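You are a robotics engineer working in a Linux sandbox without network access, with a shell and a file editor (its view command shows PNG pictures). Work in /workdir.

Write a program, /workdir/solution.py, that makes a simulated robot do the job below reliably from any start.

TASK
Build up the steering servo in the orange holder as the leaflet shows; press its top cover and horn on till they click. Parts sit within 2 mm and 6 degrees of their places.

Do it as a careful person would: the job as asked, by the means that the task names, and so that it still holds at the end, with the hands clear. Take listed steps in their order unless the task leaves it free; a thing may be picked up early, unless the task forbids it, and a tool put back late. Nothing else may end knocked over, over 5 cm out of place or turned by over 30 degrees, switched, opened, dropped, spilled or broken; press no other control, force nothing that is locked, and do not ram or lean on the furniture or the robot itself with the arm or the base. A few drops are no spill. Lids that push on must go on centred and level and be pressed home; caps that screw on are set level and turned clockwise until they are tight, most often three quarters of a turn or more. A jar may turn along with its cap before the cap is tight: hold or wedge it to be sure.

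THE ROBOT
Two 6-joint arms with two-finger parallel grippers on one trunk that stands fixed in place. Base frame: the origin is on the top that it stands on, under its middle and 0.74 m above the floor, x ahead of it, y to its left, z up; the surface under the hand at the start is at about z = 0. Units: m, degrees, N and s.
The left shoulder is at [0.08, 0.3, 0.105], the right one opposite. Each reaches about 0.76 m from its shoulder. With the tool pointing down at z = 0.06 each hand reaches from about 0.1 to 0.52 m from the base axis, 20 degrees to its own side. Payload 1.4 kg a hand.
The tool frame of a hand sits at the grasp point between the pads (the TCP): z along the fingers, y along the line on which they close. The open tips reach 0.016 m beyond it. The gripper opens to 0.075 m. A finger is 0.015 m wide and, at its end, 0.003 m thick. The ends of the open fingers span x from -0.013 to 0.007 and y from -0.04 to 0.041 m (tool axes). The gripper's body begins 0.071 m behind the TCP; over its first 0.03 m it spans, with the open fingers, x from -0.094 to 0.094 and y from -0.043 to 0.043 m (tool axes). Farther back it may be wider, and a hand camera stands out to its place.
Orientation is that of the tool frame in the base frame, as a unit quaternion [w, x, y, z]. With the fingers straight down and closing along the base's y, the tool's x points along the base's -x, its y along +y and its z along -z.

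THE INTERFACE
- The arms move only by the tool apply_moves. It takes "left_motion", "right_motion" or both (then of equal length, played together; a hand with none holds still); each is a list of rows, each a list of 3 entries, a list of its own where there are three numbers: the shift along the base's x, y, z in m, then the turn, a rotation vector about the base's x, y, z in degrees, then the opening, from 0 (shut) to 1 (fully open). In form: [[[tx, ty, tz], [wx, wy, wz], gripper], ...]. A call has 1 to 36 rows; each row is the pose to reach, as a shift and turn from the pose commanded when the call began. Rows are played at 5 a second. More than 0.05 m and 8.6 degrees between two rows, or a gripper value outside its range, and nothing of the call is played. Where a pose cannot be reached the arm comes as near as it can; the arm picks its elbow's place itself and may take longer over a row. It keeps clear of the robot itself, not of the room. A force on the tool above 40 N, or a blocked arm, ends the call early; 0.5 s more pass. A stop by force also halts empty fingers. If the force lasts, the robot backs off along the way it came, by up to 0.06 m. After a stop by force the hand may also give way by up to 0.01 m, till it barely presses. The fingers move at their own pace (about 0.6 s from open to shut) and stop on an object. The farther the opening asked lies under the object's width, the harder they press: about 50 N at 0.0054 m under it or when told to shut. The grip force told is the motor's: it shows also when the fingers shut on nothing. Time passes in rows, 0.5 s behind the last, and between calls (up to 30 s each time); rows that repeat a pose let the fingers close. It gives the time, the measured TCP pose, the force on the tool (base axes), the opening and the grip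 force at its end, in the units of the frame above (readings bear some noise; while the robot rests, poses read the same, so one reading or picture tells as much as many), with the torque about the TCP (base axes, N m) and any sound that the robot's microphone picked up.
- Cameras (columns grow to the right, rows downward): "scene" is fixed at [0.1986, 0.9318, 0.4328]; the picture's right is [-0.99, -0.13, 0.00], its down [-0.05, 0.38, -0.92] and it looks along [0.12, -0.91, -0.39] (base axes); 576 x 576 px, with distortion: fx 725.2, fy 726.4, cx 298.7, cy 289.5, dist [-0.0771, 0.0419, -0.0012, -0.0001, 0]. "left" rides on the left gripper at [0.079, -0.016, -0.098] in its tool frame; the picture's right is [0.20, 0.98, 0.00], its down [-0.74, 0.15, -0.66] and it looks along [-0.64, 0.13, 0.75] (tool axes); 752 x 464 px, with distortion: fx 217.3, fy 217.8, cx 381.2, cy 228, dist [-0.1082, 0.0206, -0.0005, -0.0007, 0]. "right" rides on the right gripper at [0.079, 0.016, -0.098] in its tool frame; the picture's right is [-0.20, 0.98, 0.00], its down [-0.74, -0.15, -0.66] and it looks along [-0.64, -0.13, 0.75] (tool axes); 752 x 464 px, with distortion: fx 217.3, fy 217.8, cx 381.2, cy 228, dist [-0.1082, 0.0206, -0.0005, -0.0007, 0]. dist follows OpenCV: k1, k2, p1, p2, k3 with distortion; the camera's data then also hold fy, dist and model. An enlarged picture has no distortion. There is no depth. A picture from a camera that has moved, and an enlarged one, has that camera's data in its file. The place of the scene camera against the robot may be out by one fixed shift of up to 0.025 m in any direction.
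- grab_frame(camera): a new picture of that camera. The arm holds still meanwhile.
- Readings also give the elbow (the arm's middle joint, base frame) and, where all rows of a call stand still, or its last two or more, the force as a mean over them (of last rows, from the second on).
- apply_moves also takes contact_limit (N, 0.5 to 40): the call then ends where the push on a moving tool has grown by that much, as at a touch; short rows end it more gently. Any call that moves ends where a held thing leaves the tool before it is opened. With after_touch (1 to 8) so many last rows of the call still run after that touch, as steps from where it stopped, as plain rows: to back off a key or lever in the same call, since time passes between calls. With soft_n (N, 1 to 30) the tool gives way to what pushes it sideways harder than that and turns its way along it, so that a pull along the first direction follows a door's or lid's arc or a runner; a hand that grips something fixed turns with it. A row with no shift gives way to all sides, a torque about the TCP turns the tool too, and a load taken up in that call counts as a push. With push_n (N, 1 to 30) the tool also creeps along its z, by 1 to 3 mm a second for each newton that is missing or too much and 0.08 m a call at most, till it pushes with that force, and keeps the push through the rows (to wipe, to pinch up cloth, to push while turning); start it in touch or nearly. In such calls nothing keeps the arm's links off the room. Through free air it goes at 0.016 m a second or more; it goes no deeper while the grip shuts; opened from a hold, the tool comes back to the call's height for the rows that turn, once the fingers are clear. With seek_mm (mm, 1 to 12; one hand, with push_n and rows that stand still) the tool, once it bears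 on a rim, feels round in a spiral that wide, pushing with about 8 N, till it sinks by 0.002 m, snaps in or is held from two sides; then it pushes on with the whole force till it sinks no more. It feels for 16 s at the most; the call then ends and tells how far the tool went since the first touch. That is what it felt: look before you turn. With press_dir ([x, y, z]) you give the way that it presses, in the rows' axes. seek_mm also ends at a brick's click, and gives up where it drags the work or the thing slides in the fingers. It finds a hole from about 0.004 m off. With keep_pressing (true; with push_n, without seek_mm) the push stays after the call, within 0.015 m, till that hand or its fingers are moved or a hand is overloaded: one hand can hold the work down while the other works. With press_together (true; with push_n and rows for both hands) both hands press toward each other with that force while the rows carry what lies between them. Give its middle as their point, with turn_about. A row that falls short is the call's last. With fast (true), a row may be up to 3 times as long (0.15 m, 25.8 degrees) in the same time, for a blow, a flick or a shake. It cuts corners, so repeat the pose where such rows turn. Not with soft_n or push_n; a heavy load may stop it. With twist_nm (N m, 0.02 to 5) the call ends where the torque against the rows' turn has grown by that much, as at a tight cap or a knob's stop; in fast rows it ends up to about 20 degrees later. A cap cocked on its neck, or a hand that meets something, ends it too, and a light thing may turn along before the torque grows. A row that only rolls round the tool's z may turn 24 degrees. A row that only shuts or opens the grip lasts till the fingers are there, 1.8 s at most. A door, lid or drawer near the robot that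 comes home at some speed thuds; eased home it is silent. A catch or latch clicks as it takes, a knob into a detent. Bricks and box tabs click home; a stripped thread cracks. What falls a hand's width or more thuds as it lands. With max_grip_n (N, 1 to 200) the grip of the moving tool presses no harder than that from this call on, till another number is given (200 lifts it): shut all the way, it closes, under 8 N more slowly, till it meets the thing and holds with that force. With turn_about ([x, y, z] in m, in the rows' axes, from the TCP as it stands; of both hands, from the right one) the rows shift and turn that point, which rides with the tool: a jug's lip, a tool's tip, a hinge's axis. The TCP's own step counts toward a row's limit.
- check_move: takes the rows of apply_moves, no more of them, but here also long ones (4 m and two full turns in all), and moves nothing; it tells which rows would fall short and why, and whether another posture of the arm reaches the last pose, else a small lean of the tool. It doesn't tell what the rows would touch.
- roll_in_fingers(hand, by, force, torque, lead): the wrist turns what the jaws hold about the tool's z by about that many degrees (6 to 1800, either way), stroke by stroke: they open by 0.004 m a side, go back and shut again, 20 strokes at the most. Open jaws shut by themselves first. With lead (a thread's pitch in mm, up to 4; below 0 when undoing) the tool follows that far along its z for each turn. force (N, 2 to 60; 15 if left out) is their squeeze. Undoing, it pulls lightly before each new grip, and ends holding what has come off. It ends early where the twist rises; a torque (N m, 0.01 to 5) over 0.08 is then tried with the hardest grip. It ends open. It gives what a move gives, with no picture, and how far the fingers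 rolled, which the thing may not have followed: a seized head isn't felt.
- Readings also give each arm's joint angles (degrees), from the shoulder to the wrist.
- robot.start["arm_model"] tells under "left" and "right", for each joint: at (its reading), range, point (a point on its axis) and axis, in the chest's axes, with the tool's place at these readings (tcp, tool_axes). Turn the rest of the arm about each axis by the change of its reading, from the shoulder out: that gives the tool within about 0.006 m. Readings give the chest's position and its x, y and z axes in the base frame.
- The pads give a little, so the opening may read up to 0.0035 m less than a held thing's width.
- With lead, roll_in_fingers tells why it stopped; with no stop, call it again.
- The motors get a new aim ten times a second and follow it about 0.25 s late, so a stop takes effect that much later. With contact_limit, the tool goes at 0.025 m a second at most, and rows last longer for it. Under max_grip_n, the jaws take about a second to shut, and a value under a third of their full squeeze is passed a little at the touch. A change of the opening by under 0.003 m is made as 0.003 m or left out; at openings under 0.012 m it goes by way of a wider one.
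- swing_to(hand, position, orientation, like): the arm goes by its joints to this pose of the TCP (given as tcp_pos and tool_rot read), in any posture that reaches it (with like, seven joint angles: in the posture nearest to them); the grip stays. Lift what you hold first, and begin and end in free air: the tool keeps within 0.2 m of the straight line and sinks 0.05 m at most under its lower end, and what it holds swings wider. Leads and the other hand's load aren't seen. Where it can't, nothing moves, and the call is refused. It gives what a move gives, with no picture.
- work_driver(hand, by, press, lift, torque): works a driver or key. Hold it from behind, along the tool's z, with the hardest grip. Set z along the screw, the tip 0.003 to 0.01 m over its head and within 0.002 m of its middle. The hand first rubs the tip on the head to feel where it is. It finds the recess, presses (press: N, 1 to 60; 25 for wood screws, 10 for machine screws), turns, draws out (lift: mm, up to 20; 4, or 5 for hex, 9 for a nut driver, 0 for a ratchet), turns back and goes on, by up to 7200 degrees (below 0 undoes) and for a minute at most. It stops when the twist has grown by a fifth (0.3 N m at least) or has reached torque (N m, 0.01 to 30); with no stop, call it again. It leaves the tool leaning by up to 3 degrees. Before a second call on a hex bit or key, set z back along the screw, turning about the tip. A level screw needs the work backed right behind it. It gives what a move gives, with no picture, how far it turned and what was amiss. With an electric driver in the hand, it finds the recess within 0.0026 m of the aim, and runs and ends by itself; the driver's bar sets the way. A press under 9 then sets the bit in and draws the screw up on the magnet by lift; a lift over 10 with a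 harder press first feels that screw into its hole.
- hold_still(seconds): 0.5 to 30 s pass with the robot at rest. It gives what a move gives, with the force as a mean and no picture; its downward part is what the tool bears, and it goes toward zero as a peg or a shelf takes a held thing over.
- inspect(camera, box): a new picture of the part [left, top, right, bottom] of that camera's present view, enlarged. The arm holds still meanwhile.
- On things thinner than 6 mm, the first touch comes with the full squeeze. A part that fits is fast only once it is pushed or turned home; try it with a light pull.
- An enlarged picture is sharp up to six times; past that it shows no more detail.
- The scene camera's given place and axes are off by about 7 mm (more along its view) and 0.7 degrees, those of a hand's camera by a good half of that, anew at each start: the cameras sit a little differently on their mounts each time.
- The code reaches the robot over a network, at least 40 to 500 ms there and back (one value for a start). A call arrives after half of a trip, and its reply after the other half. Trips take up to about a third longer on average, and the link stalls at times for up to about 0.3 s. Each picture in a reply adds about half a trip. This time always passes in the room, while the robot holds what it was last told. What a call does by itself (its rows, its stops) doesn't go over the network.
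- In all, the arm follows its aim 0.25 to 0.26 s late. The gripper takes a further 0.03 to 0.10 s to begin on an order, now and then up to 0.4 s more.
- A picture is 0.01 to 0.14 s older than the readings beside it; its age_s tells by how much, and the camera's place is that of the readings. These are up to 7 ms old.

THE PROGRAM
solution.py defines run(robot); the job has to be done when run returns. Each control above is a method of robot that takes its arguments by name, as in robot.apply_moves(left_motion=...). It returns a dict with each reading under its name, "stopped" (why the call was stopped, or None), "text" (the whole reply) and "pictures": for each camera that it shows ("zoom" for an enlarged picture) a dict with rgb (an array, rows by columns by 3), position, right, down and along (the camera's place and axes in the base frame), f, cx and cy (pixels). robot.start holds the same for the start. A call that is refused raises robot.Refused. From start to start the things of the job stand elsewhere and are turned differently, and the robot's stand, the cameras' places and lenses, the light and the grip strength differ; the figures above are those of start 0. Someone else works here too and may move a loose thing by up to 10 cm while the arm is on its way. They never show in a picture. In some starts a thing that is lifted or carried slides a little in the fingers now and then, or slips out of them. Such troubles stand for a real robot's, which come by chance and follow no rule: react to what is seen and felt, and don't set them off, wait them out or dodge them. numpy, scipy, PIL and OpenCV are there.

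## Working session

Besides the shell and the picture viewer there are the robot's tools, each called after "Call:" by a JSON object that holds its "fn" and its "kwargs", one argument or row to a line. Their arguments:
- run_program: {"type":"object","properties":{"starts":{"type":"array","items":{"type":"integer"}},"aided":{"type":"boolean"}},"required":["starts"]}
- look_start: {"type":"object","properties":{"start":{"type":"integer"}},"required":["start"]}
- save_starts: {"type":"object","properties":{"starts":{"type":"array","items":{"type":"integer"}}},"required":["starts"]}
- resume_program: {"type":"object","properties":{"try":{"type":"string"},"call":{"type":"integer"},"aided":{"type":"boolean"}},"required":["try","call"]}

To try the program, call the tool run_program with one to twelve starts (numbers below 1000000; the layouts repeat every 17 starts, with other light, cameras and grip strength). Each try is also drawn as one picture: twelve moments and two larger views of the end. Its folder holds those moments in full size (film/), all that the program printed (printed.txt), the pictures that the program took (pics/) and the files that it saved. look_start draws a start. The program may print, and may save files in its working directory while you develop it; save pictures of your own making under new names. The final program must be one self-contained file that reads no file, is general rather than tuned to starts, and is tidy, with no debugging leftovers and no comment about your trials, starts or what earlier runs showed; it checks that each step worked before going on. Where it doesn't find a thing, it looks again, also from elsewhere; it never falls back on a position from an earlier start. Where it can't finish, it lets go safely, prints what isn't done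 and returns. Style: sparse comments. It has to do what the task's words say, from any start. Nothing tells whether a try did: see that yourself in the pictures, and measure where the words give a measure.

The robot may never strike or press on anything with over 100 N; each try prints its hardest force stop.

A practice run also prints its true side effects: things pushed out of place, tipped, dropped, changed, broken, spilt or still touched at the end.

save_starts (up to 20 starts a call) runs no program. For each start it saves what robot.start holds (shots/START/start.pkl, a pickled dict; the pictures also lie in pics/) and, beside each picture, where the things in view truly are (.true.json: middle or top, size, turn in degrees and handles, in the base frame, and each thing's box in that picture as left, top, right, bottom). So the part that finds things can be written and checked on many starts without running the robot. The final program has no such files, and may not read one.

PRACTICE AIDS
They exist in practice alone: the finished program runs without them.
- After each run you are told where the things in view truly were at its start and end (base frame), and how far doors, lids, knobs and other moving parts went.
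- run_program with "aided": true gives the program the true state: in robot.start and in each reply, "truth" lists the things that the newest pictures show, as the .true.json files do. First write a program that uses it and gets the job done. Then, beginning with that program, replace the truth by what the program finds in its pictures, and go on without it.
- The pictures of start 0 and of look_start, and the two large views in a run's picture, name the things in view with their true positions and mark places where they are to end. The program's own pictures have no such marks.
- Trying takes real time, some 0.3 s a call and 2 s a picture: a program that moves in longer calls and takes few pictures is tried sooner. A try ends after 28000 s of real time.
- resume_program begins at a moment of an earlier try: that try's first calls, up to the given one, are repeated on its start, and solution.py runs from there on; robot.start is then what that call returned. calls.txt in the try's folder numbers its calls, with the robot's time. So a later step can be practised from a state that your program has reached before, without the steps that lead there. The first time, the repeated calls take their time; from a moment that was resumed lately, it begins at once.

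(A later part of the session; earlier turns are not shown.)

```bash
cd /workdir && wc -l src/*.py x/*.py && cat src/a_geo.py src/b_vis.py
```

```text
  111 src/a_geo.py
  224 src/b_vis.py
  237 src/c_arm.py
  261 src/d_parts.py
  249 src/e_bench.py
  295 src/f_job.py
   19 x/collect.py
   18 x/drop.py
   36 x/drops.py
   20 x/hop.py
   18 x/probe_body.py
    5 x/safe.py
   30 x/seal.py
   22 x/steps.py
    8 x/survey.py
   75 x/trace.py
 1628 total
"""Builds the steering servo in the orange holder. Lengths are in mm, angles in degrees."""
import collections
import copy
import itertools

import cv2
import numpy as np
from numpy.linalg import inv, norm
from scipy.ndimage import gaussian_filter1d
from scipy.spatial import ConvexHull
from scipy.spatial.transform import Rotation


class Trouble(Exception):
    """A step did not work; it may be tried again."""


# ---------------------------------------------------------------- geometry

def frame(R=None, p=(0, 0, 0)):
    T = np.eye(4)
    if R is not None:
        T[:3, :3] = R
    T[:3, 3] = p
    return T


def rot(v):
    return cv2.Rodrigues(np.radians(np.asarray(v, float)))[0]


def rotvec(R):
    return Rotation.from_matrix(R).as_rotvec(degrees=True)


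def flat(x, y, z=0, yaw=0):
    return frame(rot([0, 0, yaw]), (x, y, z))


def nudge(T, d):
    return T @ frame(rot(d[3:]), d[:3])


def twist(T):
    return np.r_[T[:3, 3], rotvec(T[:3, :3])]


def shifted(T, d):
    return frame(None, d) @ T


def raised(T, h):
    return shifted(T, (0, 0, h))


def carry(T, P):
    return np.asarray(P, float) @ T[:3, :3].T + T[:3, 3]


def heading(T):
    return np.degrees(np.arctan2(T[1, 0] - T[0, 1], T[0, 0] + T[1, 1]))


def tilt(T):
    return np.degrees(np.arccos(np.clip(T[2, 2], -1, 1)))


def level(T, z):
    return flat(T[0, 3], T[1, 3], z, heading(T))


def wrap(a, period=360):
    return (a + period / 2) % period - period / 2


def ring(r, z, x=0, y=0, n=48):
    a = np.arange(n) * 2 * np.pi / n
    return np.c_[x + r * np.cos(a), y + r * np.sin(a), np.full(n, float(z))]


def drum(r, z0, z1, x=0, y=0):
    return np.r_[ring(r, z0, x, y), ring(r, z1, x, y)]


def teeth(n, r, z):
    a = (np.arange(n)[:, None] + [-0.02, 0.15, 0.43, 0.6]).ravel() * 2 * np.pi / n
    radii = np.tile([r - 0.6, r + 0.58, r + 0.58, r - 0.6], n)
    return np.c_[radii * np.cos(a), radii * np.sin(a), np.full(4 * n, float(z))]


def grid(xs, ys, zs):
    return np.array(list(itertools.product(xs, ys, zs)), float)


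def rect(a, b, z, r=0.01, x=0):
    t = np.radians(np.linspace(0, 90, 5))
    return np.concatenate([
        np.c_[x + sx * (a - r) + r * np.cos(t + k * np.pi / 2), sy * (b - r) + r * np.sin(t + k * np.pi / 2), [z] * 5]
        for k, (sx, sy) in enumerate(((1, 1), (-1, 1), (-1, -1), (1, -1)))])


def box(a, b, z0, z1, r=0.01, top=0.0, bottom=0.0, x=0):
    """A box with half sides a and b, rounded at its upright, top and bottom edges."""
    layers = []
    for z, bevel, inward in ((z0, bottom, 1), (z1, top, -1)):
        for u in np.radians([0, 22, 45, 68, 90] if bevel else [0]):
            inset = bevel * (1 - np.cos(u))
            layers.append(rect(a - inset, b - inset, z + inward * bevel * (1 - np.sin(u)), max(r - inset, 0.01), x))
    return np.concatenate(layers)


# ---------------------------------------------------------------- fitting outlines to pictures

class Shot:
    """A picture, split into brightness, red-green and green-blue."""

    def __init__(self, pic):
        self.rgb = pic['rgb']
        self.h, self.w = self.rgb.shape[:2]
        self.f = np.array([pic['f'], pic.get('fy', pic['f'])])
        self.c = np.array([pic['cx'], pic['cy']])
        self.dist = pic.get('dist')
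        self.told = frame(np.array([pic['right'], pic['down'], pic['along']]).T, np.array(pic['position']) * 1e3)
        r, g, b = cv2.split(cv2.GaussianBlur(self.rgb.astype(np.float32), (0, 0), 0.7))
        s = r + g + b + 30
        self.ch = np.dstack([np.log(s), (r - g) / s, (g - b) / s])
        self.hidden = []

    def shrunk(self, k):
        small = copy.copy(self)
        small.rgb = cv2.resize(self.rgb, None, fx=k, fy=k, interpolation=cv2.INTER_AREA)
        small.h, small.w = small.rgb.shape[:2]
        small.f, small.c, small.hidden = self.f * k, (self.c + 0.5) * k - 0.5, [poly * k for poly in self.hidden]
        small.ch = cv2.resize(self.ch, None, fx=k, fy=k, interpolation=cv2.INTER_AREA)
        return small

    def project(self, T, P):
        C = carry(T, P)
        x = C[..., :2] / np.maximum(C[..., 2:], 1.0)
        if self.dist is not None:
            k1, k2, p1, p2, _ = self.dist
            r2 = np.minimum((x * x).sum(-1, keepdims=True), 6)
            x = x * (1 + k1 * r2 + k2 * r2 * r2) + 2 * x[..., :1] * x[..., 1:] * [p1, p2] + (r2 + 2 * x * x) * [p2, p1]
        return x * self.f + self.c

    def ground(self, camera, uv, z):
        """Where the rays through these pixels meet the level z."""
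        x = (np.reshape(uv, (-1, 2)) - self.c) / self.f
        if self.dist is not None:
            seen = x.copy()
            for _ in range(12):
                r2 = np.minimum((x * x).sum(-1, keepdims=True), 6)
                x = seen / (1 + self.dist[0] * r2 + self.dist[1] * r2 * r2)
        d = np.c_[x, np.ones(len(x))] @ camera[:3, :3].T
        return camera[:3, 3] + d * (z - camera[2, 3]) / np.minimum(d[:, 2:], -1e-3)

    def hull(self, T, P):
        uv = self.project(T, P)
        i = cv2.convexHull(np.clip(uv, -2e4, 2e4).astype(np.float32), returnPoints=False).ravel()
        return i, uv[i]

    def shows(self, uv, hidden=None, margin=3):
        ok = (uv > 4).all(1) & (uv < [self.w - 5, self.h - 5]).all(1)
        for poly in self.hidden if hidden is None else hidden:
            e = np.roll(poly, -1, 0) - poly
            n = np.c_[e[:, 1], -e[:, 0]] / (norm(e, axis=1)[:, None] + 1e-9)
            ok &= (uv @ n.T - (n * poly).sum(1)).max(1) > margin
        return ok

    def colours(self):
        """Maps of the plain colours, judged against the green mat; 0.5 where the view is blocked."""
        rgb = cv2.GaussianBlur(self.rgb.astype(np.float32), (0, 0), 0.8) + 1
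        r, g, b = cv2.split(rgb)
        green = (g > 1.12 * r) & (g > b) & (g > 25)
        mat = np.median(rgb[green] if green.mean() > 0.02 else rgb.reshape(-1, 3), 0)
        h, s, v = cv2.split(cv2.cvtColor(rgb * np.float32([0.77, 1, 0.84] / mat), cv2.COLOR_RGB2HSV))
        mat = (h > 95) & (h < 175) & (s > 0.1) & (s < 0.42)
        maps = dict(mat=mat, other=~mat, pale=~mat & (s < 0.22) & (v > 1.3), grey=~mat & (s < 0.3) & (v > 0.6),
                    dark=~mat & (v < 0.7) & (s < 0.45), red=((h < 14) | (h > 340)) & (s > 0.45),
                    orange=(h > 14) & (h < 34) & (s > 0.55), brass=(h > 34) & (h < 60) & (s > 0.5),
                    green=(h > 110) & (h < 165) & (s > 0.42), blue=(h > 195) & (h < 245) & (s > 0.45))
        blocked = np.ones((self.h, self.w), np.uint8)
        blocked[1:-1, 1:-1] = 0
        for poly in self.hidden:
            cv2.fillConvexPoly(blocked, np.int32(np.clip(poly, -2e4, 2e4)), 1)
        return {name: np.where(blocked, 0.5, m).astype(np.float32) for name, m in maps.items()}


def sample(image, uv):
    g = np.float32(uv).reshape(len(uv), -1, 2)
    v = cv2.remap(image, g[..., 0], g[..., 1], cv2.INTER_LINEAR, borderMode=cv2.BORDER_REPLICATE)
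    return v.reshape(uv.shape[:-1] + image.shape[2:])


class Piece:
    """A convex solid, a mark on the top (face 1) or underside (face -1), or a toothed loop. A model lists them from the top down.

    cue weighs the picture's channels so that their sum is higher inside the outline than outside.
    The sides of a glossy box lose their colour when they are seen nearly edge on.
    """

    def __init__(self, P, cue=None, name='', either=False, face=0, loop=False, glossy=False, weight=1.0, above=-1e3):
        self.P, self.cue, self.name, self.above = np.asarray(P, float), cue, name, above
        self.either, self.face, self.loop, self.glossy, self.weight = either, face, loop, glossy, weight


def middle(model):
    return np.mean([piece.P.mean(0) for piece in model if piece.cue], 0)


def outline(shot, T, model, step=5):
    """Points and outward normals along the visible outlines of a model."""
    hidden, edges, eye = list(shot.hidden), [], inv(T)[:3, 3]
    for piece in model if eye[2] > 0 else model[::-1]:
        i, cover = shot.hull(T, piece.P)
        if len(i) < 3 or piece.face and piece.face * (eye[2] - piece.P[0, 2]) < 0.15 * norm(eye):
            continue
        if piece.cue is not None:
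            P = piece.P if piece.loop else piece.P[i]
            poly = shot.project(T, P)
            e = np.roll(poly, -1, 0) - poly
            length = norm(e, axis=1)
            run = np.r_[0, np.cumsum(length)]
            if piece.loop:
                s = run[:-1] + length / 2
            else:
                n = int(np.clip(run[-1] / step, 12, 500))
                s = (np.arange(n) + 0.5) * run[-1] / n
            j = np.searchsorted(run, s) - 1
            t = ((s - run[j]) / length[j])[:, None]
            X = P[j] * (1 - t) + np.roll(P, -1, 0)[j] * t
            uv, N = shot.project(T, X), np.c_[e[j, 1], -e[j, 0]] / length[j, None]
            ok = shot.shows(uv, hidden) & (X[:, 2] > piece.above)
            if piece.glossy:
                slant = (eye - X) * np.sign(X) / norm(eye - X, axis=1)[:, None]
                ok &= ~((np.abs(X) > piece.P.max(0) - 1.2) & (slant > 0.005) & (slant < 0.2))[:, :2].any(1)
            if ok.any():
                edges.append(dict(piece=piece, X=X[ok], uv=uv[ok], N=N[ok]))
        if not piece.face:
            hidden.append(cover)
    return edges


def seek_edges(shot, T, model, reach):
    edges = outline(shot, T, model)
    across, off = np.arange(-reach - 3, reach + 4), np.arange(-reach, reach + 1)
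    for edge in edges:
        piece, N = edge['piece'], edge['N']
        along = np.arange(-1, 2) if piece.loop else np.arange(-2, 3)
        grid = (edge['uv'][:, None, None] + (N[:, ::-1] * [-1, 1])[:, None, None] * along[:, None, None]
                + N[:, None, None] * across[:, None])
        profile = sample(shot.ch, grid).mean(1) @ np.float32(piece.cue)
        d = -gaussian_filter1d(profile, 1.0, axis=1, order=1)[:, 2:-2]
        d = np.abs(d) if piece.either else d
        mid = d[:, 1:-1]
        peak = (mid >= d[:, :-2]) & (mid > d[:, 2:]) & (mid > 0)
        score = np.sqrt(mid * peak) * np.exp(-0.5 * (off / (0.8 * reach)) ** 2)
        j, rows = score.argmax(1), np.arange(len(d))
        a, b, c = d[rows, j], d[rows, j + 1], d[rows, j + 2]
        edge['off'] = off[j] + np.clip(0.5 * (a - c) / np.minimum(a - 2 * b + c, -1e-9), -0.5, 0.5)
        edge['w'] = np.clip((b - 0.008) / 0.03, 0, 1) * peak[rows, j] * piece.weight
    return edges


class Fit:
    """The pose T of a model before the camera, pulled onto the picture's edges."""

    def __init__(self, shot, T, model, sigma, reaches=(12, 8, 5, 3, 2), prior=None):
        prior = T if prior is None else prior
        stiff = np.array(sigma, float) ** -2
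        self.shot, self.T, self.quality, self.count, self.merit, self.share = shot, T, 0.0, 0, 0.0, {}
        for reach in reaches:
            edges = seek_edges(shot, T, model, reach)
            if not edges:
                return
            X, N, uv, off, strength = (np.concatenate([e[k] for e in edges]) for k in ('X', 'N', 'uv', 'off', 'w'))
            J = np.array([((shot.project(nudge(T, d), X) - uv) * N).sum(1) for d in np.eye(6) * 0.01]).T / 0.01
            drift, x = twist(inv(prior) @ T), np.zeros(6)
            for c in np.geomspace(reach, max(reach / 4, 0.7), 6):
                w = strength / (1 + ((off - J @ x) / c) ** 2) ** 2 / (2 * c) ** 2
                H = J.T @ (J * w[:, None]) + np.diag(stiff)
                x = np.linalg.solve(H, J.T @ (w * off) - drift * stiff)
            T = nudge(T, x)
        good = (np.abs(off - J @ x) < 1.2) & (strength > 0.1)
        names = np.array([e['piece'].name for e in edges for _ in e['X']])
        weights = np.array([e['piece'].weight for e in edges for _ in e['X']])
        self.T, self.cov, self.quality, self.count = T, inv(H), np.average(good, weights=weights), good.sum()
        self.merit = good @ weights * self.quality
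        self.share = {name: good[names == name].mean() for name in set(names.tolist())}


def slide(shot, poses, model, reach, steps=14):
    """Each pose shifted across the picture, by up to reach pixels, to where it fits best, with its score."""
    k = max(1.0, reach / steps)
    blurred = cv2.GaussianBlur(shot.ch, (0, 0), 0.7 * k)
    gx, gy = (cv2.Sobel(blurred, cv2.CV_32F, *a) * k / 8 for a in ((1, 0), (0, 1)))
    s = np.arange(-reach, reach + 0.1, k)
    shifts = np.stack(np.meshgrid(s, s), -1).reshape(-1, 2)
    slopes = {p.cue: np.dstack([gx @ np.float32(p.cue), gy @ np.float32(p.cue)]) for p in model if p.cue}
    slid = []
    for T in poses:
        total, n = np.zeros(len(shifts)), 15.0
        for edge in outline(shot, T, model, 4 * k):
            piece, N = edge['piece'], np.float32(edge['N'])
            g = sample(slopes[piece.cue], np.float32(edge['uv'])[:, None] + np.float32(shifts))
            d = -g[..., 0] * N[:, :1] - g[..., 1] * N[:, 1:]
            d = (np.abs(d) if piece.either else d) - 0.5 * np.abs(g[..., 0] * N[:, 1:] - g[..., 1] * N[:, :1])
            total += np.tanh(np.maximum(d, 0) / 0.05).sum(0) * piece.weight
            n += len(N) * piece.weight
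        j = total.argmax()
        depth = carry(T, middle(model))[2]
        slid.append((total[j] / n, shifted(T, np.r_[shifts[j] / shot.f * depth, 0])))
    return slid


def foremost(slid, n):
    return [T for _, T in sorted(slid, key=lambda s: -s[0])[:n]]


def match(shot, poses, model, reach, turns=(0,), slant=1.0):
    """The best fit of a model within reach of one of the poses, turned by one of these angles and tipped by about slant."""
    if reach >= 10 and any(piece.loop for piece in model):
        toothless = [Piece(p.P * [0.97, 0.97, 1], p.cue, either=True, face=p.face) if p.loop else p for p in model]
        poses, reach = [match(shot, poses, toothless, reach, (0,), slant).T], 3
    ray = carry(poses[0], middle(model))
    depths = (0, -0.04, 0.04, -0.08, 0.08)[:1 if reach < 10 else 3 if slant < 2 else 5]
    tries = [shifted(T, ray * d) @ flat(0, 0, 0, a) for T in poses for a in turns for d in depths]
    pixels = reach * shot.f[0] / ray[2]
    first = int(np.clip(pixels / 7, 3, 12))
    sigma = (reach, reach, reach, slant, slant, 6)
    fits = [Fit(shot, T, model, sigma, sorted({first, (first + 3) // 2, 3}, reverse=True) + [2, 2])
            for T in foremost(slide(shot, tries, model, pixels), 4 if len(poses) == 1 else 8)]
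    return max(fits, key=lambda f: f.count * f.quality)
```

```bash
cd /workdir && cat src/c_arm.py src/d_parts.py
```

```text
# ---------------------------------------------------------------- the arms

DOWN = np.diag([-1.0, 1.0, -1.0])
TIP = 16.0
FULL_GAP = 75.0
WRIST_TO_TCP = np.array([44.0, 0.0, 166.3])
SHOULDER, UPPER_ARM, FOREARM, WRIST = np.array([20.0, 105.0]), 264.0, np.array([245.0, 60.0]), 74.0
JOINT_LOW = np.array([-145, -88, 2, -88, -88, -118])
JOINT_HIGH = np.array([145, 118, 175, 88, 88, 118])
FINGER_CUE = (-0.5, 3, -2)


def hand(p, yaw, lean=0):
    """A tool pose; the camera looks toward yaw, and lean swings the fingertips that way."""
    return frame(rot([0, 0, yaw]) @ rot([0, -lean, 0]) @ DOWN, p)


def finger_solids(gap):
    """Generous bounds of both fingers in the tool frame."""
    low = [(7.5, 0, 16.6), (7.5, 3.4, 16.6), (-3.5, 0, 16.6), (-3.5, 3.4, 16.6)]
    mid = [(7.5, 0, 0), (7.5, 6.5, 0), (-23, 0, 0), (-23, 6.5, 0)]
    high = [(7.5, 0, -40), (7.5, 32, -40), (-75, 0, -40), (-75, 20, -40)]
    return [(np.array(a + b) + [0, gap / 2, 0]) * [1, s, 1] for s in (-1, 1) for a, b in ((low, mid), (mid, high))]


def fingertips(gap):
    tip = np.array([(7, 0.06, 15.7), (7, 2.0, 16.35), (7, 3, 15.5), (-3.3, 0.06, 15.7), (7, 0, 0), (7, 5.77, 0), (-19, 0, 0)])
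    rest = Piece([(7, y, z) for y in (-60, 60) for z in (1, -30)])
    return [Piece((tip + [0, gap / 2, 0]) * [1, s, 1], FINGER_CUE, f'tip{s}') for s in (1, -1)] + [rest]


class Arm:
    """One arm. Its true pose is the read one corrected by joint offsets that are learnt from pictures."""

    SPREAD = np.array([1.5, 2, 2.5, 3, 3, 2, 12, 12, 8, 1.2, 1.2, 1.0, 0.4, 0.4, 0.3])

    def __init__(self, robot, side):
        self.robot, self.side = robot, side
        start = robot.start
        self.base = np.array(start['arm_model'][side]['point'][0][:2]) * 1e3 + np.array(start['chest position'][:2]) * 1e3
        self.error, self.cov = np.zeros(15), np.diag(self.SPREAD ** 2)
        self.take(start)
        self.aim, self.seen_at, self.grip = self.read, self.read, self.gap
        self.wide = Shot(start['pictures'][side])
        self.mount = inv(self.read) @ self.wide.told
        self.calibrated, self.clicked, self.load = False, False, None

    def call(self, control, **arguments):
        try:
            reply = getattr(self.robot, control)(**arguments)
        except self.robot.Refused as refusal:
            raise Trouble(f'{control} was refused: {refusal}') from None
        self.clicked |= any(word in str(reply.get('heard')) for word in ('snap', 'click'))
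        return reply

    def take(self, reply):
        w, x, y, z = reply[self.side + '_tool_rot']
        self.read = frame(Rotation.from_quat([x, y, z, w]).as_matrix(), np.array(reply[self.side + '_tcp_pos']) * 1e3)
        self.gap = reply[self.side + '_opening'] * 1e3
        self.force = np.array(reply.get(self.side + '_mean force', reply[self.side + '_contact_force']))

    def joints(self, T):
        """Base azimuth, shoulder, elbow, wrist pitch, wrist swing and roll for a pose."""
        W = T[:3, 3] - T[:3, :3] @ WRIST_TO_TCP - [*self.base, 0]
        azimuth = np.degrees(np.arctan2(W[1], W[0]))
        M = rot([0, 0, -azimuth]) @ T[:3, :3] @ DOWN
        pitch, swing, roll = np.arctan2(M[0, 2], M[2, 2]), -np.arcsin(np.clip(M[1, 2], -1, 1)), np.arctan2(M[1, 0], M[1, 1])
        d = np.array([norm(W[:2]), W[2]]) + WRIST * np.array([np.sin(pitch), np.cos(pitch)]) - SHOULDER
        a, b = UPPER_ARM, norm(FOREARM)
        bend = np.arccos(np.clip((d @ d - a * a - b * b) / (2 * a * b), -1, 1))
        shoulder = np.arctan2(d[0], d[1]) - np.arctan2(b * np.sin(bend), a + b * np.cos(bend))
        elbow = bend + np.arctan2(FOREARM[1], FOREARM[0])
        return np.r_[azimuth, np.degrees([shoulder, elbow, np.pi + pitch - shoulder - elbow, swing, roll])]

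    def links(self, q):
        """The frames of the elbow, the wrist and the tool at these joint angles."""
        shoulder = flat(*self.base, 0, q[0]) @ frame(rot([0, q[1], 0]), (SHOULDER[0], 0, SHOULDER[1]))
        elbow = shoulder @ frame(rot([0, q[2] - 90, 0]), (0, 0, UPPER_ARM))
        wrist = elbow @ frame(rot([0, q[3] - 90, 0]), (FOREARM[0], 0, FOREARM[1]))
        R = rot([q[4], 0, 0]) @ rot([0, 0, q[5]]) @ DOWN
        return elbow, wrist, wrist @ frame(R, R @ WRIST_TO_TCP - [0, 0, WRIST])

    def true(self, q, error=None):
        e = self.error if error is None else error
        T = self.links(q + e[:6])[2]
        return frame(rot(e[12:]) @ T[:3, :3], T[:3, 3] + e[6:9] + e[9:12])

    def solve(self, T):
        """The joint readings at which the tool truly has this pose."""
        e = self.error
        return self.joints(frame(rot(-e[12:]) @ T[:3, :3], T[:3, 3] - e[6:9] - e[9:12])) - e[:6]

    def slack(self, T):
        """How far the joints are from their ends at this pose; below zero it is out of reach."""
        q = self.solve(T)
        return min((q - JOINT_LOW).min(), (JOINT_HIGH - q).min(), (q[2] + self.error[2] - 22) / 2)

    @property
    def pose(self):
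        return self.true(self.joints(self.read))

    @property
    def camera(self):
        return self.pose @ self.mount

    @property
    def lag(self):
        """How far the hand stays above its aim; it presses with about 0.7 N for each mm."""
        return self.read[2, 3] - self.aim[2, 3]

    def correct(self, fit, size, place, doubt):
        """Learns the arm's error from a thing seen near place, and returns the thing's best pose."""
        moved = twist(inv(self.seen_at) @ self.read)
        keep = np.r_[np.ones(9), np.full(6, np.exp(-norm(moved[:3]) / 120 - norm(moved[3:]) / 50))]
        self.seen_at, self.error = self.read, self.error * keep
        play = np.r_[np.zeros(9), 0.6, 0.6, 0.4, 0.08, 0.08, 0.1]
        self.cov = self.cov * np.outer(keep, keep) + np.diag(self.SPREAD ** 2 * (1 - keep ** 2) + play ** 2)
        q, V = self.joints(self.read), np.diag(np.array(doubt, float) ** 2)
        ray = np.r_[fit.T[:3, 3] @ fit.T[:3, :3], 0, 0, 0]
        noise = 4 * fit.cov + np.outer(ray, ray) * (0.1 / size) ** 2 + np.diag([0.03] * 3 + [12 / size] * 3) ** 2

        def miss(e):
            return twist(inv(place) @ self.true(q, e) @ self.mount @ fit.T)

        e = self.error
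        for _ in range(3):
            y = miss(e)
            H = np.array([miss(e + d) - y for d in np.eye(15) * 0.01]).T / 0.01
            S = inv(H @ self.cov @ H.T + V + noise)
            pull = S @ (y + H @ (self.error - e))
            e = self.error - self.cov @ H.T @ pull
        self.error, self.cov = e, self.cov - self.cov @ H.T @ S @ H @ self.cov
        return nudge(place, V @ pull)

    def play(self, poses, rest=1, **options):
        """Sends poses, as the motors would read them, as rows."""
        for k in range(0, len(poses), 30):
            part = poses[k:k + 30]
            rows = [[list((T[:3, 3] - self.aim[:3, 3]) / 1e3), list(rotvec(T[:3, :3] @ self.aim[:3, :3].T)),
                     float(np.clip(self.grip / FULL_GAP, 0, 1))] for T in part]
            rows += rows[-1:] * (rest if k + 30 >= len(poses) else 0)
            reply = self.call('apply_moves', **{self.side + '_motion': rows}, **options)
            self.take(reply)
            hitch = reply['stopped'] or 'out of reach' in reply['text'] and f'the {self.side} arm cannot get there'
            self.aim = self.read if hitch else part[-1]
            if self.load and self.grip < self.load.width and self.gap < self.load.width - 4:
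                raise Trouble(f'the {self.load.name} slipped out of the fingers')
            if hitch:
                raise Trouble(hitch)

    def follow(self, way, pace=30.0, **options):
        """Goes through these joint readings in even rows."""
        poses, last = [], self.joints(self.aim)
        for q in way:
            ends = [self.links(last + (q - last) * t)[2] for t in np.linspace(0, 1, 5)]
            steps = np.array([twist(inv(a) @ b) for a, b in zip(ends, ends[1:])])
            n = int(4 * max(norm(steps[:, :3], axis=1).max() / pace, norm(steps[:, 3:], axis=1).max() / 7)) + 1
            poses += [self.links(last + (q - last) * (i + 1) / n)[2] for i in range(n)]
            last = q
        self.play(poses, **options)

    def line(self, T, pace=10.0, **options):
        """Aims straight at a true pose."""
        A = self.true(self.joints(self.aim))
        d, w = T[:3, 3] - A[:3, 3], rotvec(T[:3, :3] @ A[:3, :3].T)
        n = int(max(norm(d) / pace, norm(w) / 6)) + 1
        way = [frame(rot(w * t) @ A[:3, :3], A[:3, 3] + d * t) for t in np.arange(1, n + 1) / n]
        self.play([self.links(self.solve(P))[2] for P in way], **options)

    def moved(self, d, turn):
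        """The aim, shifted and turned. Small turns only add play."""
        A = self.true(self.joints(self.aim))
        return frame(rot(np.multiply(turn, norm(turn) > 0.7)) @ A[:3, :3], A[:3, 3] + d)

    def step(self, d, turn=(0, 0, 0), **options):
        self.line(self.moved(d, turn), **options)

    def swoop(self, d, turn):
        """A step that ends from above, each joint from the same side every time, so that friction repeats itself."""
        T = self.moved(d, turn)
        q = self.solve(T)
        up = self.solve(raised(T, 8)) - q
        back = up + 0.6 * np.where(up < -0.01, -1, 1)
        lift = [self.links(self.solve(self.moved((0, 0, max(d[2], 0) + 4), (0, 0, 0))))[2]]
        self.play(lift + [self.links(q + back * t)[2] for t in (1, 1, 0.75, 0.5, 0.25, 0)])

    def toward(self, T):
        """The shift and the turn that are missing to a pose."""
        now = self.pose
        return T[:3, 3] - now[:3, 3], rotvec(T[:3, :3] @ now[:3, :3].T)

    def set_gap(self, gap, **options):
        self.grip = gap
        self.play([self.aim], rest=3, **options)

    def settle(self):
        """In free air the hand comes to rest near its aim."""
        off = twist(inv(self.aim) @ self.read)
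        if norm(off[:3]) > 10 or norm(off[3:]) > 3:
            self.aim = self.read
            raise Trouble(f'the {self.side} arm did not get through')

    def dress(self, pic):
        shot = Shot(pic)
        solids = finger_solids(self.gap) + [box(50, 70, -110, -40, x=-42)]
        if self.load:
            solids += [carry(self.load.held, P) for P in self.load.solids]
        shot.hidden = [shot.hull(inv(self.mount), P)[1] for P in solids]
        return shot

    def snap(self):
        return self.dress(self.call('grab_frame', camera=self.side)['pictures'][self.side])

    def zoom(self, points, margin):
        """An enlarged picture of these points in the tool frame."""
        wide, C = self.wide, carry(inv(self.mount), points)
        uv = wide.project(np.eye(4), C)
        pad = margin * wide.f[0] / max(C[:, 2].mean(), 50)
        size = np.array([wide.w, wide.h])
        low, high = np.clip(uv.min(0) - pad, 0, size), np.clip(uv.max(0) + pad, 0, size)
        half = size / 2 * np.clip(((high - low) / size).max(), 1 / 6, 0.7)
        mid = np.clip((low + high) / 2, half, size - half)
        corners = [int(v) for v in np.r_[mid - half, mid + half]]
        return self.dress(self.call('inspect', camera=self.side, box=corners)['pictures']['zoom'])

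    def calibrate(self):
        """Finds where the camera truly sits, from the fingertips."""
        model = fingertips(self.gap)
        shot = self.zoom(np.r_[model[0].P[:4], model[1].P[:4]], 12)
        shot.hidden, told = [], inv(self.mount)
        poses = slide(shot, [shifted(told, (0, 0, z)) for z in range(-16, 17, 2)], model, shot.f[0] * 0.09, 30)
        fits = [Fit(shot, T, model, (9, 9, 9, 0.6, 0.3, 0.6), (8, 5, 3, 2, 2), told) for T in foremost(poses, 4)]
        fit = max(fits, key=lambda f: f.quality)
        if len(fit.share) == 2 and min(fit.share.values()) > 0.8:
            self.mount, self.calibrated = inv(fit.T), True


# ---------------------------------------------------------------- the things on the bench

DARK, LIGHT, RED, NOT_RED, NOT_MAT = (-1, 0, 0), (1, 0, 0), (0, 1.5, -1.5), (0, -2, 0), (0.3, 3, -1.5)
FLOOR, RIM, DECK = 6.0, 24.0, 38.0
MIDDLE_PIN, OUTPUT_PIN = -1.0, 16.0
PEG_SEAT, LENGTH = 20.0, 66.0


class Thing:
    """model: its outlines; solids: convex bounds; paint: points and their colours; marks: colour, place and size of a patch."""

    def __init__(self, name, model, solids, paint=(), marks=(), period=360):
        self.name, self.model, self.solids, self.paint, self.marks, self.period = name, model, solids, paint, marks, period
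        self.points = np.concatenate(solids)
        self.size = np.ptp(self.points, axis=0).max()
        self.planes = [np.unique(ConvexHull(P).equations.round(3), axis=0) for P in solids]
        self.turns = np.arange(0, period, min(9, period / 4)) if period else (0,)
        self.pose, self.last = None, None

    def lose(self, where):
        self.pose, self.last = None, where[:3, 3] * [1, 1, 0]

    def distance(self, P, floor=-10):
        """The least distance from these points to what stands out over the height floor."""
        local = carry(inv(self.pose), P)
        tall = [E for E, S in zip(self.planes, self.solids) if S[:, 2].max() + self.pose[2, 3] > floor + 3]
        return min([(local @ E[:, :3].T + E[:, 3]).max(1).min() for E in tall] + [1e3])


class Part(Thing):
    """A piece of the servo.

    across, height, force: how it is gripped; seat: its x and z on the case; mouth: the z at which it meets its guide;
    rough: its outlines from any side; rests: the tilts at which it lies still.
    """

    def __init__(self, *looks, across, height, force, seat, mouth, rough, rests, peg=None, leeway=0, period=360, clicks=False):
        super().__init__(*looks, period=period)
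        self.across, self.height, self.force, self.seat, self.mouth = across, height, force, seat, mouth
        self.rough, self.rests, self.peg, self.leeway, self.clicks = rough, rests, peg, leeway, clicks
        self.boxy, self.pegged, self.held, self.tried = period == 360, peg is not None, None, []
        self.middle = (self.points.min(0) + self.points.max(0)) / 2
        self.detail = 1.6 if self.boxy else 3

    @property
    def tumbled(self):
        return self.pose is not None and tilt(self.pose) > 4

    @property
    def lengthwise(self):
        """A box on its side or its back is taken by its ends."""
        return self.boxy and self.tumbled and (abs(self.pose[2, 1]) > abs(self.pose[2, 0]) + 0.35 or tilt(self.pose) > 135)

    @property
    def width(self):
        return LENGTH if self.lengthwise else self.across

    def yaw(self, pose):
        """The yaw of a hand that closes squarely on the part; None if any will do."""
        x, y, _ = pose[:3, 0 if self.lengthwise else 1] if self.boxy else np.cross(pose[:3, 2], (0, 0, 1))
        return np.degrees(np.arctan2(-x, y)) if np.hypot(x, y) > 0.2 else None

    def attitudes(self):
        """Ways in which it may lie, each with whether it would rest so on a flat top."""
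        if self.boxy:
            tips = [(t, 0, 0) for t in range(0, 360, 30)] + [(0, -25, 0), (0, 25, 0)]
        else:
            tips = [(t, 0, 0) for t in (0, 20, 45, 70, 90, 110, 140, 160, 180) if self.period or t <= 90]
        return [(rot([0, 0, a]) @ rot(v), v[0] in self.rests and not v[1])
                for v in tips for a in range(0, 360, 15 if self.boxy else 20 if v[0] % 180 else 360)]


def make_holder():
    body = box(38.7, 21.6, FLOOR, RIM)
    screws = [Piece(np.r_[ring(3.26, FLOOR, x, y), ring(2, FLOOR + 1.5, x, y)], DARK, 'screws')
              for x in (-55.5, 55.5) for y in (-33.2, 33.2)]
    model = [Piece(rect(38.7, 21.6, RIM), LIGHT, 'rim', either=True, face=1, weight=0.5),
             Piece(body, (0, 1.5, 1.5), 'frame'), *screws, Piece(box(62.44, 40.09, FLOOR - 1.4, FLOOR, 0.8, 0.7, 0.7), NOT_MAT, 'plate')]
    paint = [(np.r_[grid(range(-36, 37, 12), (-19, 19), [21]), grid((-36, 36), (-7, 7), [21])], 'orange'),
             (np.r_[grid((-57, 57), (-24, 0, 24), [FLOOR]), grid((-45, 45), (-35, 35), [FLOOR])], 'grey')]
    return Thing('holder', model, [body, box(62.5, 40, 0, FLOOR)], paint, [('orange', (0, 0, 18), 60)], 180)


def make_block():
    slab = box(80, 50, 2.4, 12, 1.5, 1, 1)
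    pegs = grid((-52, 0, 52), (-26, 26), [12])
    model = [Piece(drum(12.6, z, 47 if (x, y) == (0, -26) else 30, x, y)) for x, y, z in pegs] + [Piece(slab, NOT_MAT, 'slab')]
    paint = [(np.r_[grid(range(-75, 76, 25), (-45, 45), [12]), grid((-75, -26, 26, 75), (-20, 0, 20), [12])], 'other'),
             (grid((-75, -26, 26, 75), (-44, 0, 44), [12]), 'grey'),
             (np.r_[grid(range(-80, 81, 40), (-62, 62), [6]), grid((-92, 92), (-40, 0, 40), [6])], 'mat')]
    marks = [('brass', (-52, -26, 24), 23), ('green', (52, 26, 23), 13)]
    return Thing('peg block', model, [slab] + [drum(6, z, 22.5, x, y)[::6] for x, y, z in pegs], paint, marks)


def make_leaflet():
    face = np.array([(x, y, z) for x in (-210, 210) for y, z in ((-93, 0), (58, 265))], float)
    paint = [(grid(range(-200, 201, 25), [-90], [6]), 'pale'), (grid(range(-200, 201, 25), [-104], [0]), 'mat'),
             (np.array([(x, -93 + 151 * t, 265 * t) for x in (-203, -70, 70, 203) for t in np.linspace(0.05, 0.95, 7)]), 'pale'),
             (grid((-222, 222), (-95, -75), [0]), 'mat')]
    return Thing('leaflet', [Piece(face, (1, 2, 0), 'face')], [np.r_[face, grid((-210, 210), [100], [0])]], paint)


def make_mast():
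    mast = Thing('mast', [], [drum(55, 0, 45), np.r_[ring(45, 45), ring(25, 150)], drum(25, 0, 900)])
    mast.pose = np.eye(4)
    return mast


def make_pedestal(base):
    pedestal = Thing('pedestal', [], [box(60, 120, 0, 32), drum(56, 0, 172)])
    pedestal.pose = flat(*base)
    return pedestal


def case_model(sunk):
    """The case's outlines, less what lies under the height sunk."""
    pins = [Piece(np.r_[drum(r, DECK, DECK + 21 - 0.8 * r, x), ring(0.8 * r, DECK + 21 - 0.35 * r, x), ring(0.4 * r, DECK + 21, x)],
                  NOT_RED, 'pins', weight=0.3, above=DECK + 7) for r, x in ((1.55, MIDDLE_PIN), (2.05, OUTPUT_PIN))]
    studs = [Piece(drum(2.6, DECK, DECK + 2.5, x, y)) for x in (-28.5, 28.5) for y in (-11, 11)]
    return [*pins, Piece(drum(3.6, DECK, DECK + 5, -15.6)), Piece(ring(7.24, DECK, -15.6), NOT_RED, 'motor', face=1), *studs,
            Piece(box(32.95, 15.92, 12.5, DECK, 1.6, 1.6, 0.3), RED, 'body', glossy=True, above=sunk),
            Piece(box(32.95, 15.92, 0, 12.5, 1.6, 0.3, 1.6), (-0.5, 0, -1), 'foot', glossy=True, above=sunk)]


def make_case():
    paint = [(grid((-29, -6, 8, 29), (-12, 12), [DECK]), 'red'), (grid((-25, 0, 25), [0], [15]), 'other'),
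             (np.r_[grid((-42, 42), (-10, 10), [20]), grid((-20, 20), (-27, 27), [20])], 'mat')]
    return Part('case', case_model(-1), [box(33, 16, 0, DECK), box(10.5, 2, DECK, 59.5, x=8)], paint, [('red', (0, 0, 28), 62)],
                across=32, height=27, force=40, seat=(0, 0), mouth=RIM - FLOOR, rough=case_model(-1), rests=(0, 90, 180, 270))


def make_cover():
    grey = (-0.3, 4, -3)
    top = [Piece(ring(4.66, 28.85, OUTPUT_PIN), LIGHT, 'bore', either=True, face=1, weight=0.5),
           Piece(ring(8.94, 28.8, OUTPUT_PIN), NOT_RED, 'inner', face=1, weight=0.4),
           Piece(drum(12.94, 28.7, 29.1, OUTPUT_PIN), (0, 2, 0), 'outer', face=1)]
    body = Piece(box(33, 15.8, 0, 28.7, 4, 2.1), grey, 'body', weight=0.7)
    model = [*top, *[Piece(box(5, 13, 2, 9, x=x)) for x in (-37.5, 37.5)], body]
    rough = [*top, body, *[Piece(box(4.5, 12, 4, 7, x=x), grey, 'lugs') for x in (-37.5, 37.5)],
             Piece(rect(31, 14, 0, 2), DARK, 'mouth', face=-1, weight=0.7)]
    paint = [(ring(11, 29, OUTPUT_PIN, n=10), 'red'), (grid((-29, -15, 0), (-12, 12), [27]), 'dark'), (grid((-25, 0), [0], [8]), 'other')]
    return Part('top cover', model, [box(33, 16, 0, 29), box(42, 12, 4, 7)], paint, [('red', (OUTPUT_PIN, 0, 29), 22)],
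                across=32, height=17, force=45, seat=(0, DECK), mouth=DECK + 40.5, rough=rough, rests=(0, 90, 180, 270), clicks=True)


def make_gear(name, colour, cue, cogs, radius, thick, tall, bore, hub, **fitting):
    shaft = tall > 2 * radius
    hole = Piece(ring(bore, tall), LIGHT, 'bore', either=True, face=1, weight=2)
    model = [hole, Piece(drum(hub, thick, tall)), Piece(teeth(cogs, radius + 0.5, thick), LIGHT, 'teeth', either=True, face=1, loop=True)]
    faces = [Piece(ring(radius + 0.4, z), LIGHT, 'face', either=True, face=face, weight=0.5) for z, face in ((thick, 1), (0, -1))]
    rough = [hole, Piece(drum(4 if shaft else hub, thick, tall), LIGHT, 'hub', either=True, weight=1 if shaft else 0.5), faces[0],
             Piece(drum(radius + 0.8, 0, thick), cue, 'disc', either=shaft), faces[1],
             Piece(ring(2.1 if shaft else bore, 0), DARK, 'bore', face=-1, weight=2)]
    paint = [(ring(8, thick, n=10), colour), (ring(18, 0, n=10), 'mat')]
    return Part(name, model, [drum(radius + 1.1, 0, thick), drum(hub, thick, tall)], paint, [(colour, (0, 0, thick), 23)],
                across=2 * radius, height=thick / 2, force=20, mouth=DECK + 21, rough=rough, rests=(0, 110 if shaft else 180),
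                leeway=15, period=360 / cogs, **fitting)


def make_ring(name, model, thick, colour, patch, **fitting):
    """A ring that is the same either way up."""
    rough = model + [Piece(p.P * [1, 1, 0], p.cue, p.name, p.either, -1, weight=p.weight) for p in model if p.face]
    paint = [(ring(6, thick - 1, n=8), colour), (ring(20, 0, n=10), 'mat')]
    return Part(name, model, [drum(8, 0, thick)], paint, [(colour, (0, 0, thick - 1), patch)], across=16, mouth=DECK + 40.5,
                rough=rough, rests=(0, 90), leeway=180, period=0, **fitting)


def make_horn():
    bore, disc = Piece(ring(3.75, 11), DARK, 'bore', face=1), Piece(drum(14, 6.15, 11), (0, -1, -1.5), 'disc')
    holes = [Piece(ring(1.22, 11, x, y, 16), DARK, 'holes', face=1) for x, y, _ in ring(10.58, 0, n=8)]
    rough = [Piece(ring(3.75, 11), LIGHT, 'bore', either=True, face=1, weight=1.5), disc,
             Piece(drum(7, 0, 6), LIGHT, 'hub', either=True, weight=0.5), Piece(ring(3.9, 0), DARK, 'bore', face=-1, weight=1.5)]
    paint = [(ring(7, 11, n=8), 'blue'), (ring(20, 0, n=10), 'mat')]
    return Part('horn', [bore, *holes, disc], [drum(14, 6, 11), drum(7, 0, 6)], paint, [('blue', (0, 0, 9), 28)], across=28, height=8,
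                force=40, seat=(OUTPUT_PIN, DECK + 33), mouth=DECK + 40.5, rough=rough, rests=(0, 180), period=45, clicks=True)


def make_parts():
    """All parts, in the leaflet's order."""
    bearing = [Piece(ring(5.29, 5), (0, 2, 2), 'inner', face=1), Piece(ring(6.77, 5), (0, -2, -2), 'outer', face=1),
               Piece(np.r_[drum(8, 0.6, 4.4), ring(7.5, 5)], LIGHT, 'race', either=True, weight=0.4)]
    seal = [Piece(ring(5.24, 4), LIGHT, 'lip', either=True, face=1, weight=0.4),
            Piece(np.r_[drum(8, 1.3, 2.85), ring(6.6, 0), ring(6.9, 4)], NOT_RED, 'rim')]
    return [
        make_case(),
        make_gear('white gear', 'pale', (1, 1, 0), 39, 11, 4, 9, 1.72, 5.6, peg=(52, -26), seat=(MIDDLE_PIN, DECK)),
        make_gear('brass gear', 'brass', (0, 2, 2), 41, 11.5, 4, 9.2, 2.17, 5.6, peg=(-52, -26), seat=(OUTPUT_PIN, DECK + 4.5)),
        make_gear('black gear', 'dark', (-1, 1, -1), 41, 11.5, 4, 10.1, 1.68, 6.1, peg=(-52, 26), seat=(MIDDLE_PIN, DECK + 9)),
        make_gear('output gear', 'grey', (1, 3, -1.5), 39, 11, 5, 27, 1.08, 5.2, peg=(0, -26), seat=(OUTPUT_PIN, DECK + 13.5)),
        make_ring('ball bearing', bearing, 5, 'other', 17, height=2.5, force=20, peg=(0, 26), seat=(OUTPUT_PIN, DECK + 21.2)),
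        make_cover(),
        make_ring('dust seal', seal, 4, 'green', 13, height=1.2, force=12, peg=(52, 26), seat=(OUTPUT_PIN, DECK + 29)),
        make_horn()]


class View:
    """A wide picture from a hand."""

    def __init__(self, arm):
        self.arm, self.q, self.shot = arm, arm.joints(arm.read), arm.snap()
        self.colours = self.shot.colours()

    @property
    def camera(self):
        return self.arm.true(self.q) @ self.arm.mount

    def patches(self, thing):
        """Spots where a patch of the right colour and size lies, each with the patch's place on the thing."""
        camera = self.camera
        for colour, mark, size in thing.marks:
            _, _, stats, middles = cv2.connectedComponentsWithStats(np.uint8(self.colours[colour] > 0.9))
            for area, uv in zip(stats[1:, cv2.CC_STAT_AREA], middles[1:]):
                if area >= 8:
                    p, across, down = self.shot.ground(camera, uv + [[0, 0], [1, 0], [0, 1]], mark[2])
                    slant = (camera[2, 3] - p[2]) / norm(camera[:3, 3] - p)
                    if slant > 0.35 and 0.45 < np.sqrt(area * norm(np.cross(across - p, down - p)) * slant ** 0.5) / size < 1.35:
                        yield p, np.array(mark, float)

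    def guesses(self, thing):
        """Likely poses of a thing, the best first."""
        near, yaws = grid(range(-12, 13, 3), range(-12, 13, 3), [0]), np.arange(0, thing.period if thing.period > 90 else 1, 4)
        found = [agreement([self], thing, p + near, yaws, mark) for p, mark in self.patches(thing)]
        return [T for score, T in sorted(found, key=lambda f: -f[0]) if score > 0.72]


def agreement(views, thing, spots, yaws, mark=(0, 0, 0)):
    """The pose, of all these spots and yaws, at which the thing's colours agree best with the views."""
    turns, score = np.array([rot([0, 0, a]).T for a in yaws]), 0
    for view, (P, colour) in itertools.product(views, thing.paint):
        uv = view.shot.project(inv(view.camera), spots[:, None, None] + (P - mark) @ turns)
        score += sample(view.colours[colour], uv).mean(-1) / len(thing.paint) / len(views)
    i, j = np.unravel_index(cv2.blur(score, (3, 1)).argmax(), score.shape)
    return score[i, j], flat(*spots[i], yaws[j]) @ frame(None, -np.array(mark))


Finding = collections.namedtuple('Finding', 'merit quality place pose')


def recognise(part, looks, p, reach):
    """The pose near p, of all in which a part may lie, that fits these pictures and their cameras best."""
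    attitudes, findings = part.attitudes(), []
    slid = [slide(shot, [inv(camera) @ frame(R, p - R @ part.middle) for R, _ in attitudes], part.rough, reach * part.detail, 20)
            for shot, camera in looks]
    scores = [sum(s[i][0] for s in slid) * (1 + 0.15 * rests) for i, (_, rests) in enumerate(attitudes)]
    for i in np.argsort(scores)[-12:]:
        R, rests = attitudes[i]
        slant = 8 if not rests else 1 if abs(R[2, 2]) > 0.99 else 4
        fits = [Fit(shot, s[i][1], part.rough, (8, 8, 8, slant, slant, 8), (6, 4, 3, 2, 2)) for (shot, _), s in zip(looks, slid)]
        seen = [camera @ fit.T for (_, camera), fit in zip(looks, fits)]
        places = [carry(T, part.middle) for T in seen]
        rays = [m - camera[:3, 3] for m, (_, camera) in zip(places, looks)]
        trust = [np.eye(3) - 0.97 * np.outer(r, r) / (r @ r) for r in rays]
        place = np.linalg.solve(sum(trust), sum(W @ m for W, m in zip(trust, places)))
        R = Rotation.from_matrix([T[:3, :3] for T in seen]).mean().as_matrix()
        spread = np.mean([(m - place) @ W @ (m - place) / 50 + (tilt(frame(R.T) @ T) / 20) ** 2 for W, m, T in zip(trust, places, seen)])
        quality = np.mean([fit.quality * (fit.count >= 15) for fit in fits]) / (1 + spread)
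        merit = np.mean([fit.merit for fit in fits]) * (1 + 0.15 * rests) / (1 + spread)
        findings.append(Finding(merit, quality, place, frame(R, place - R @ part.middle)))
    return max(findings, key=lambda f: f.merit)
```

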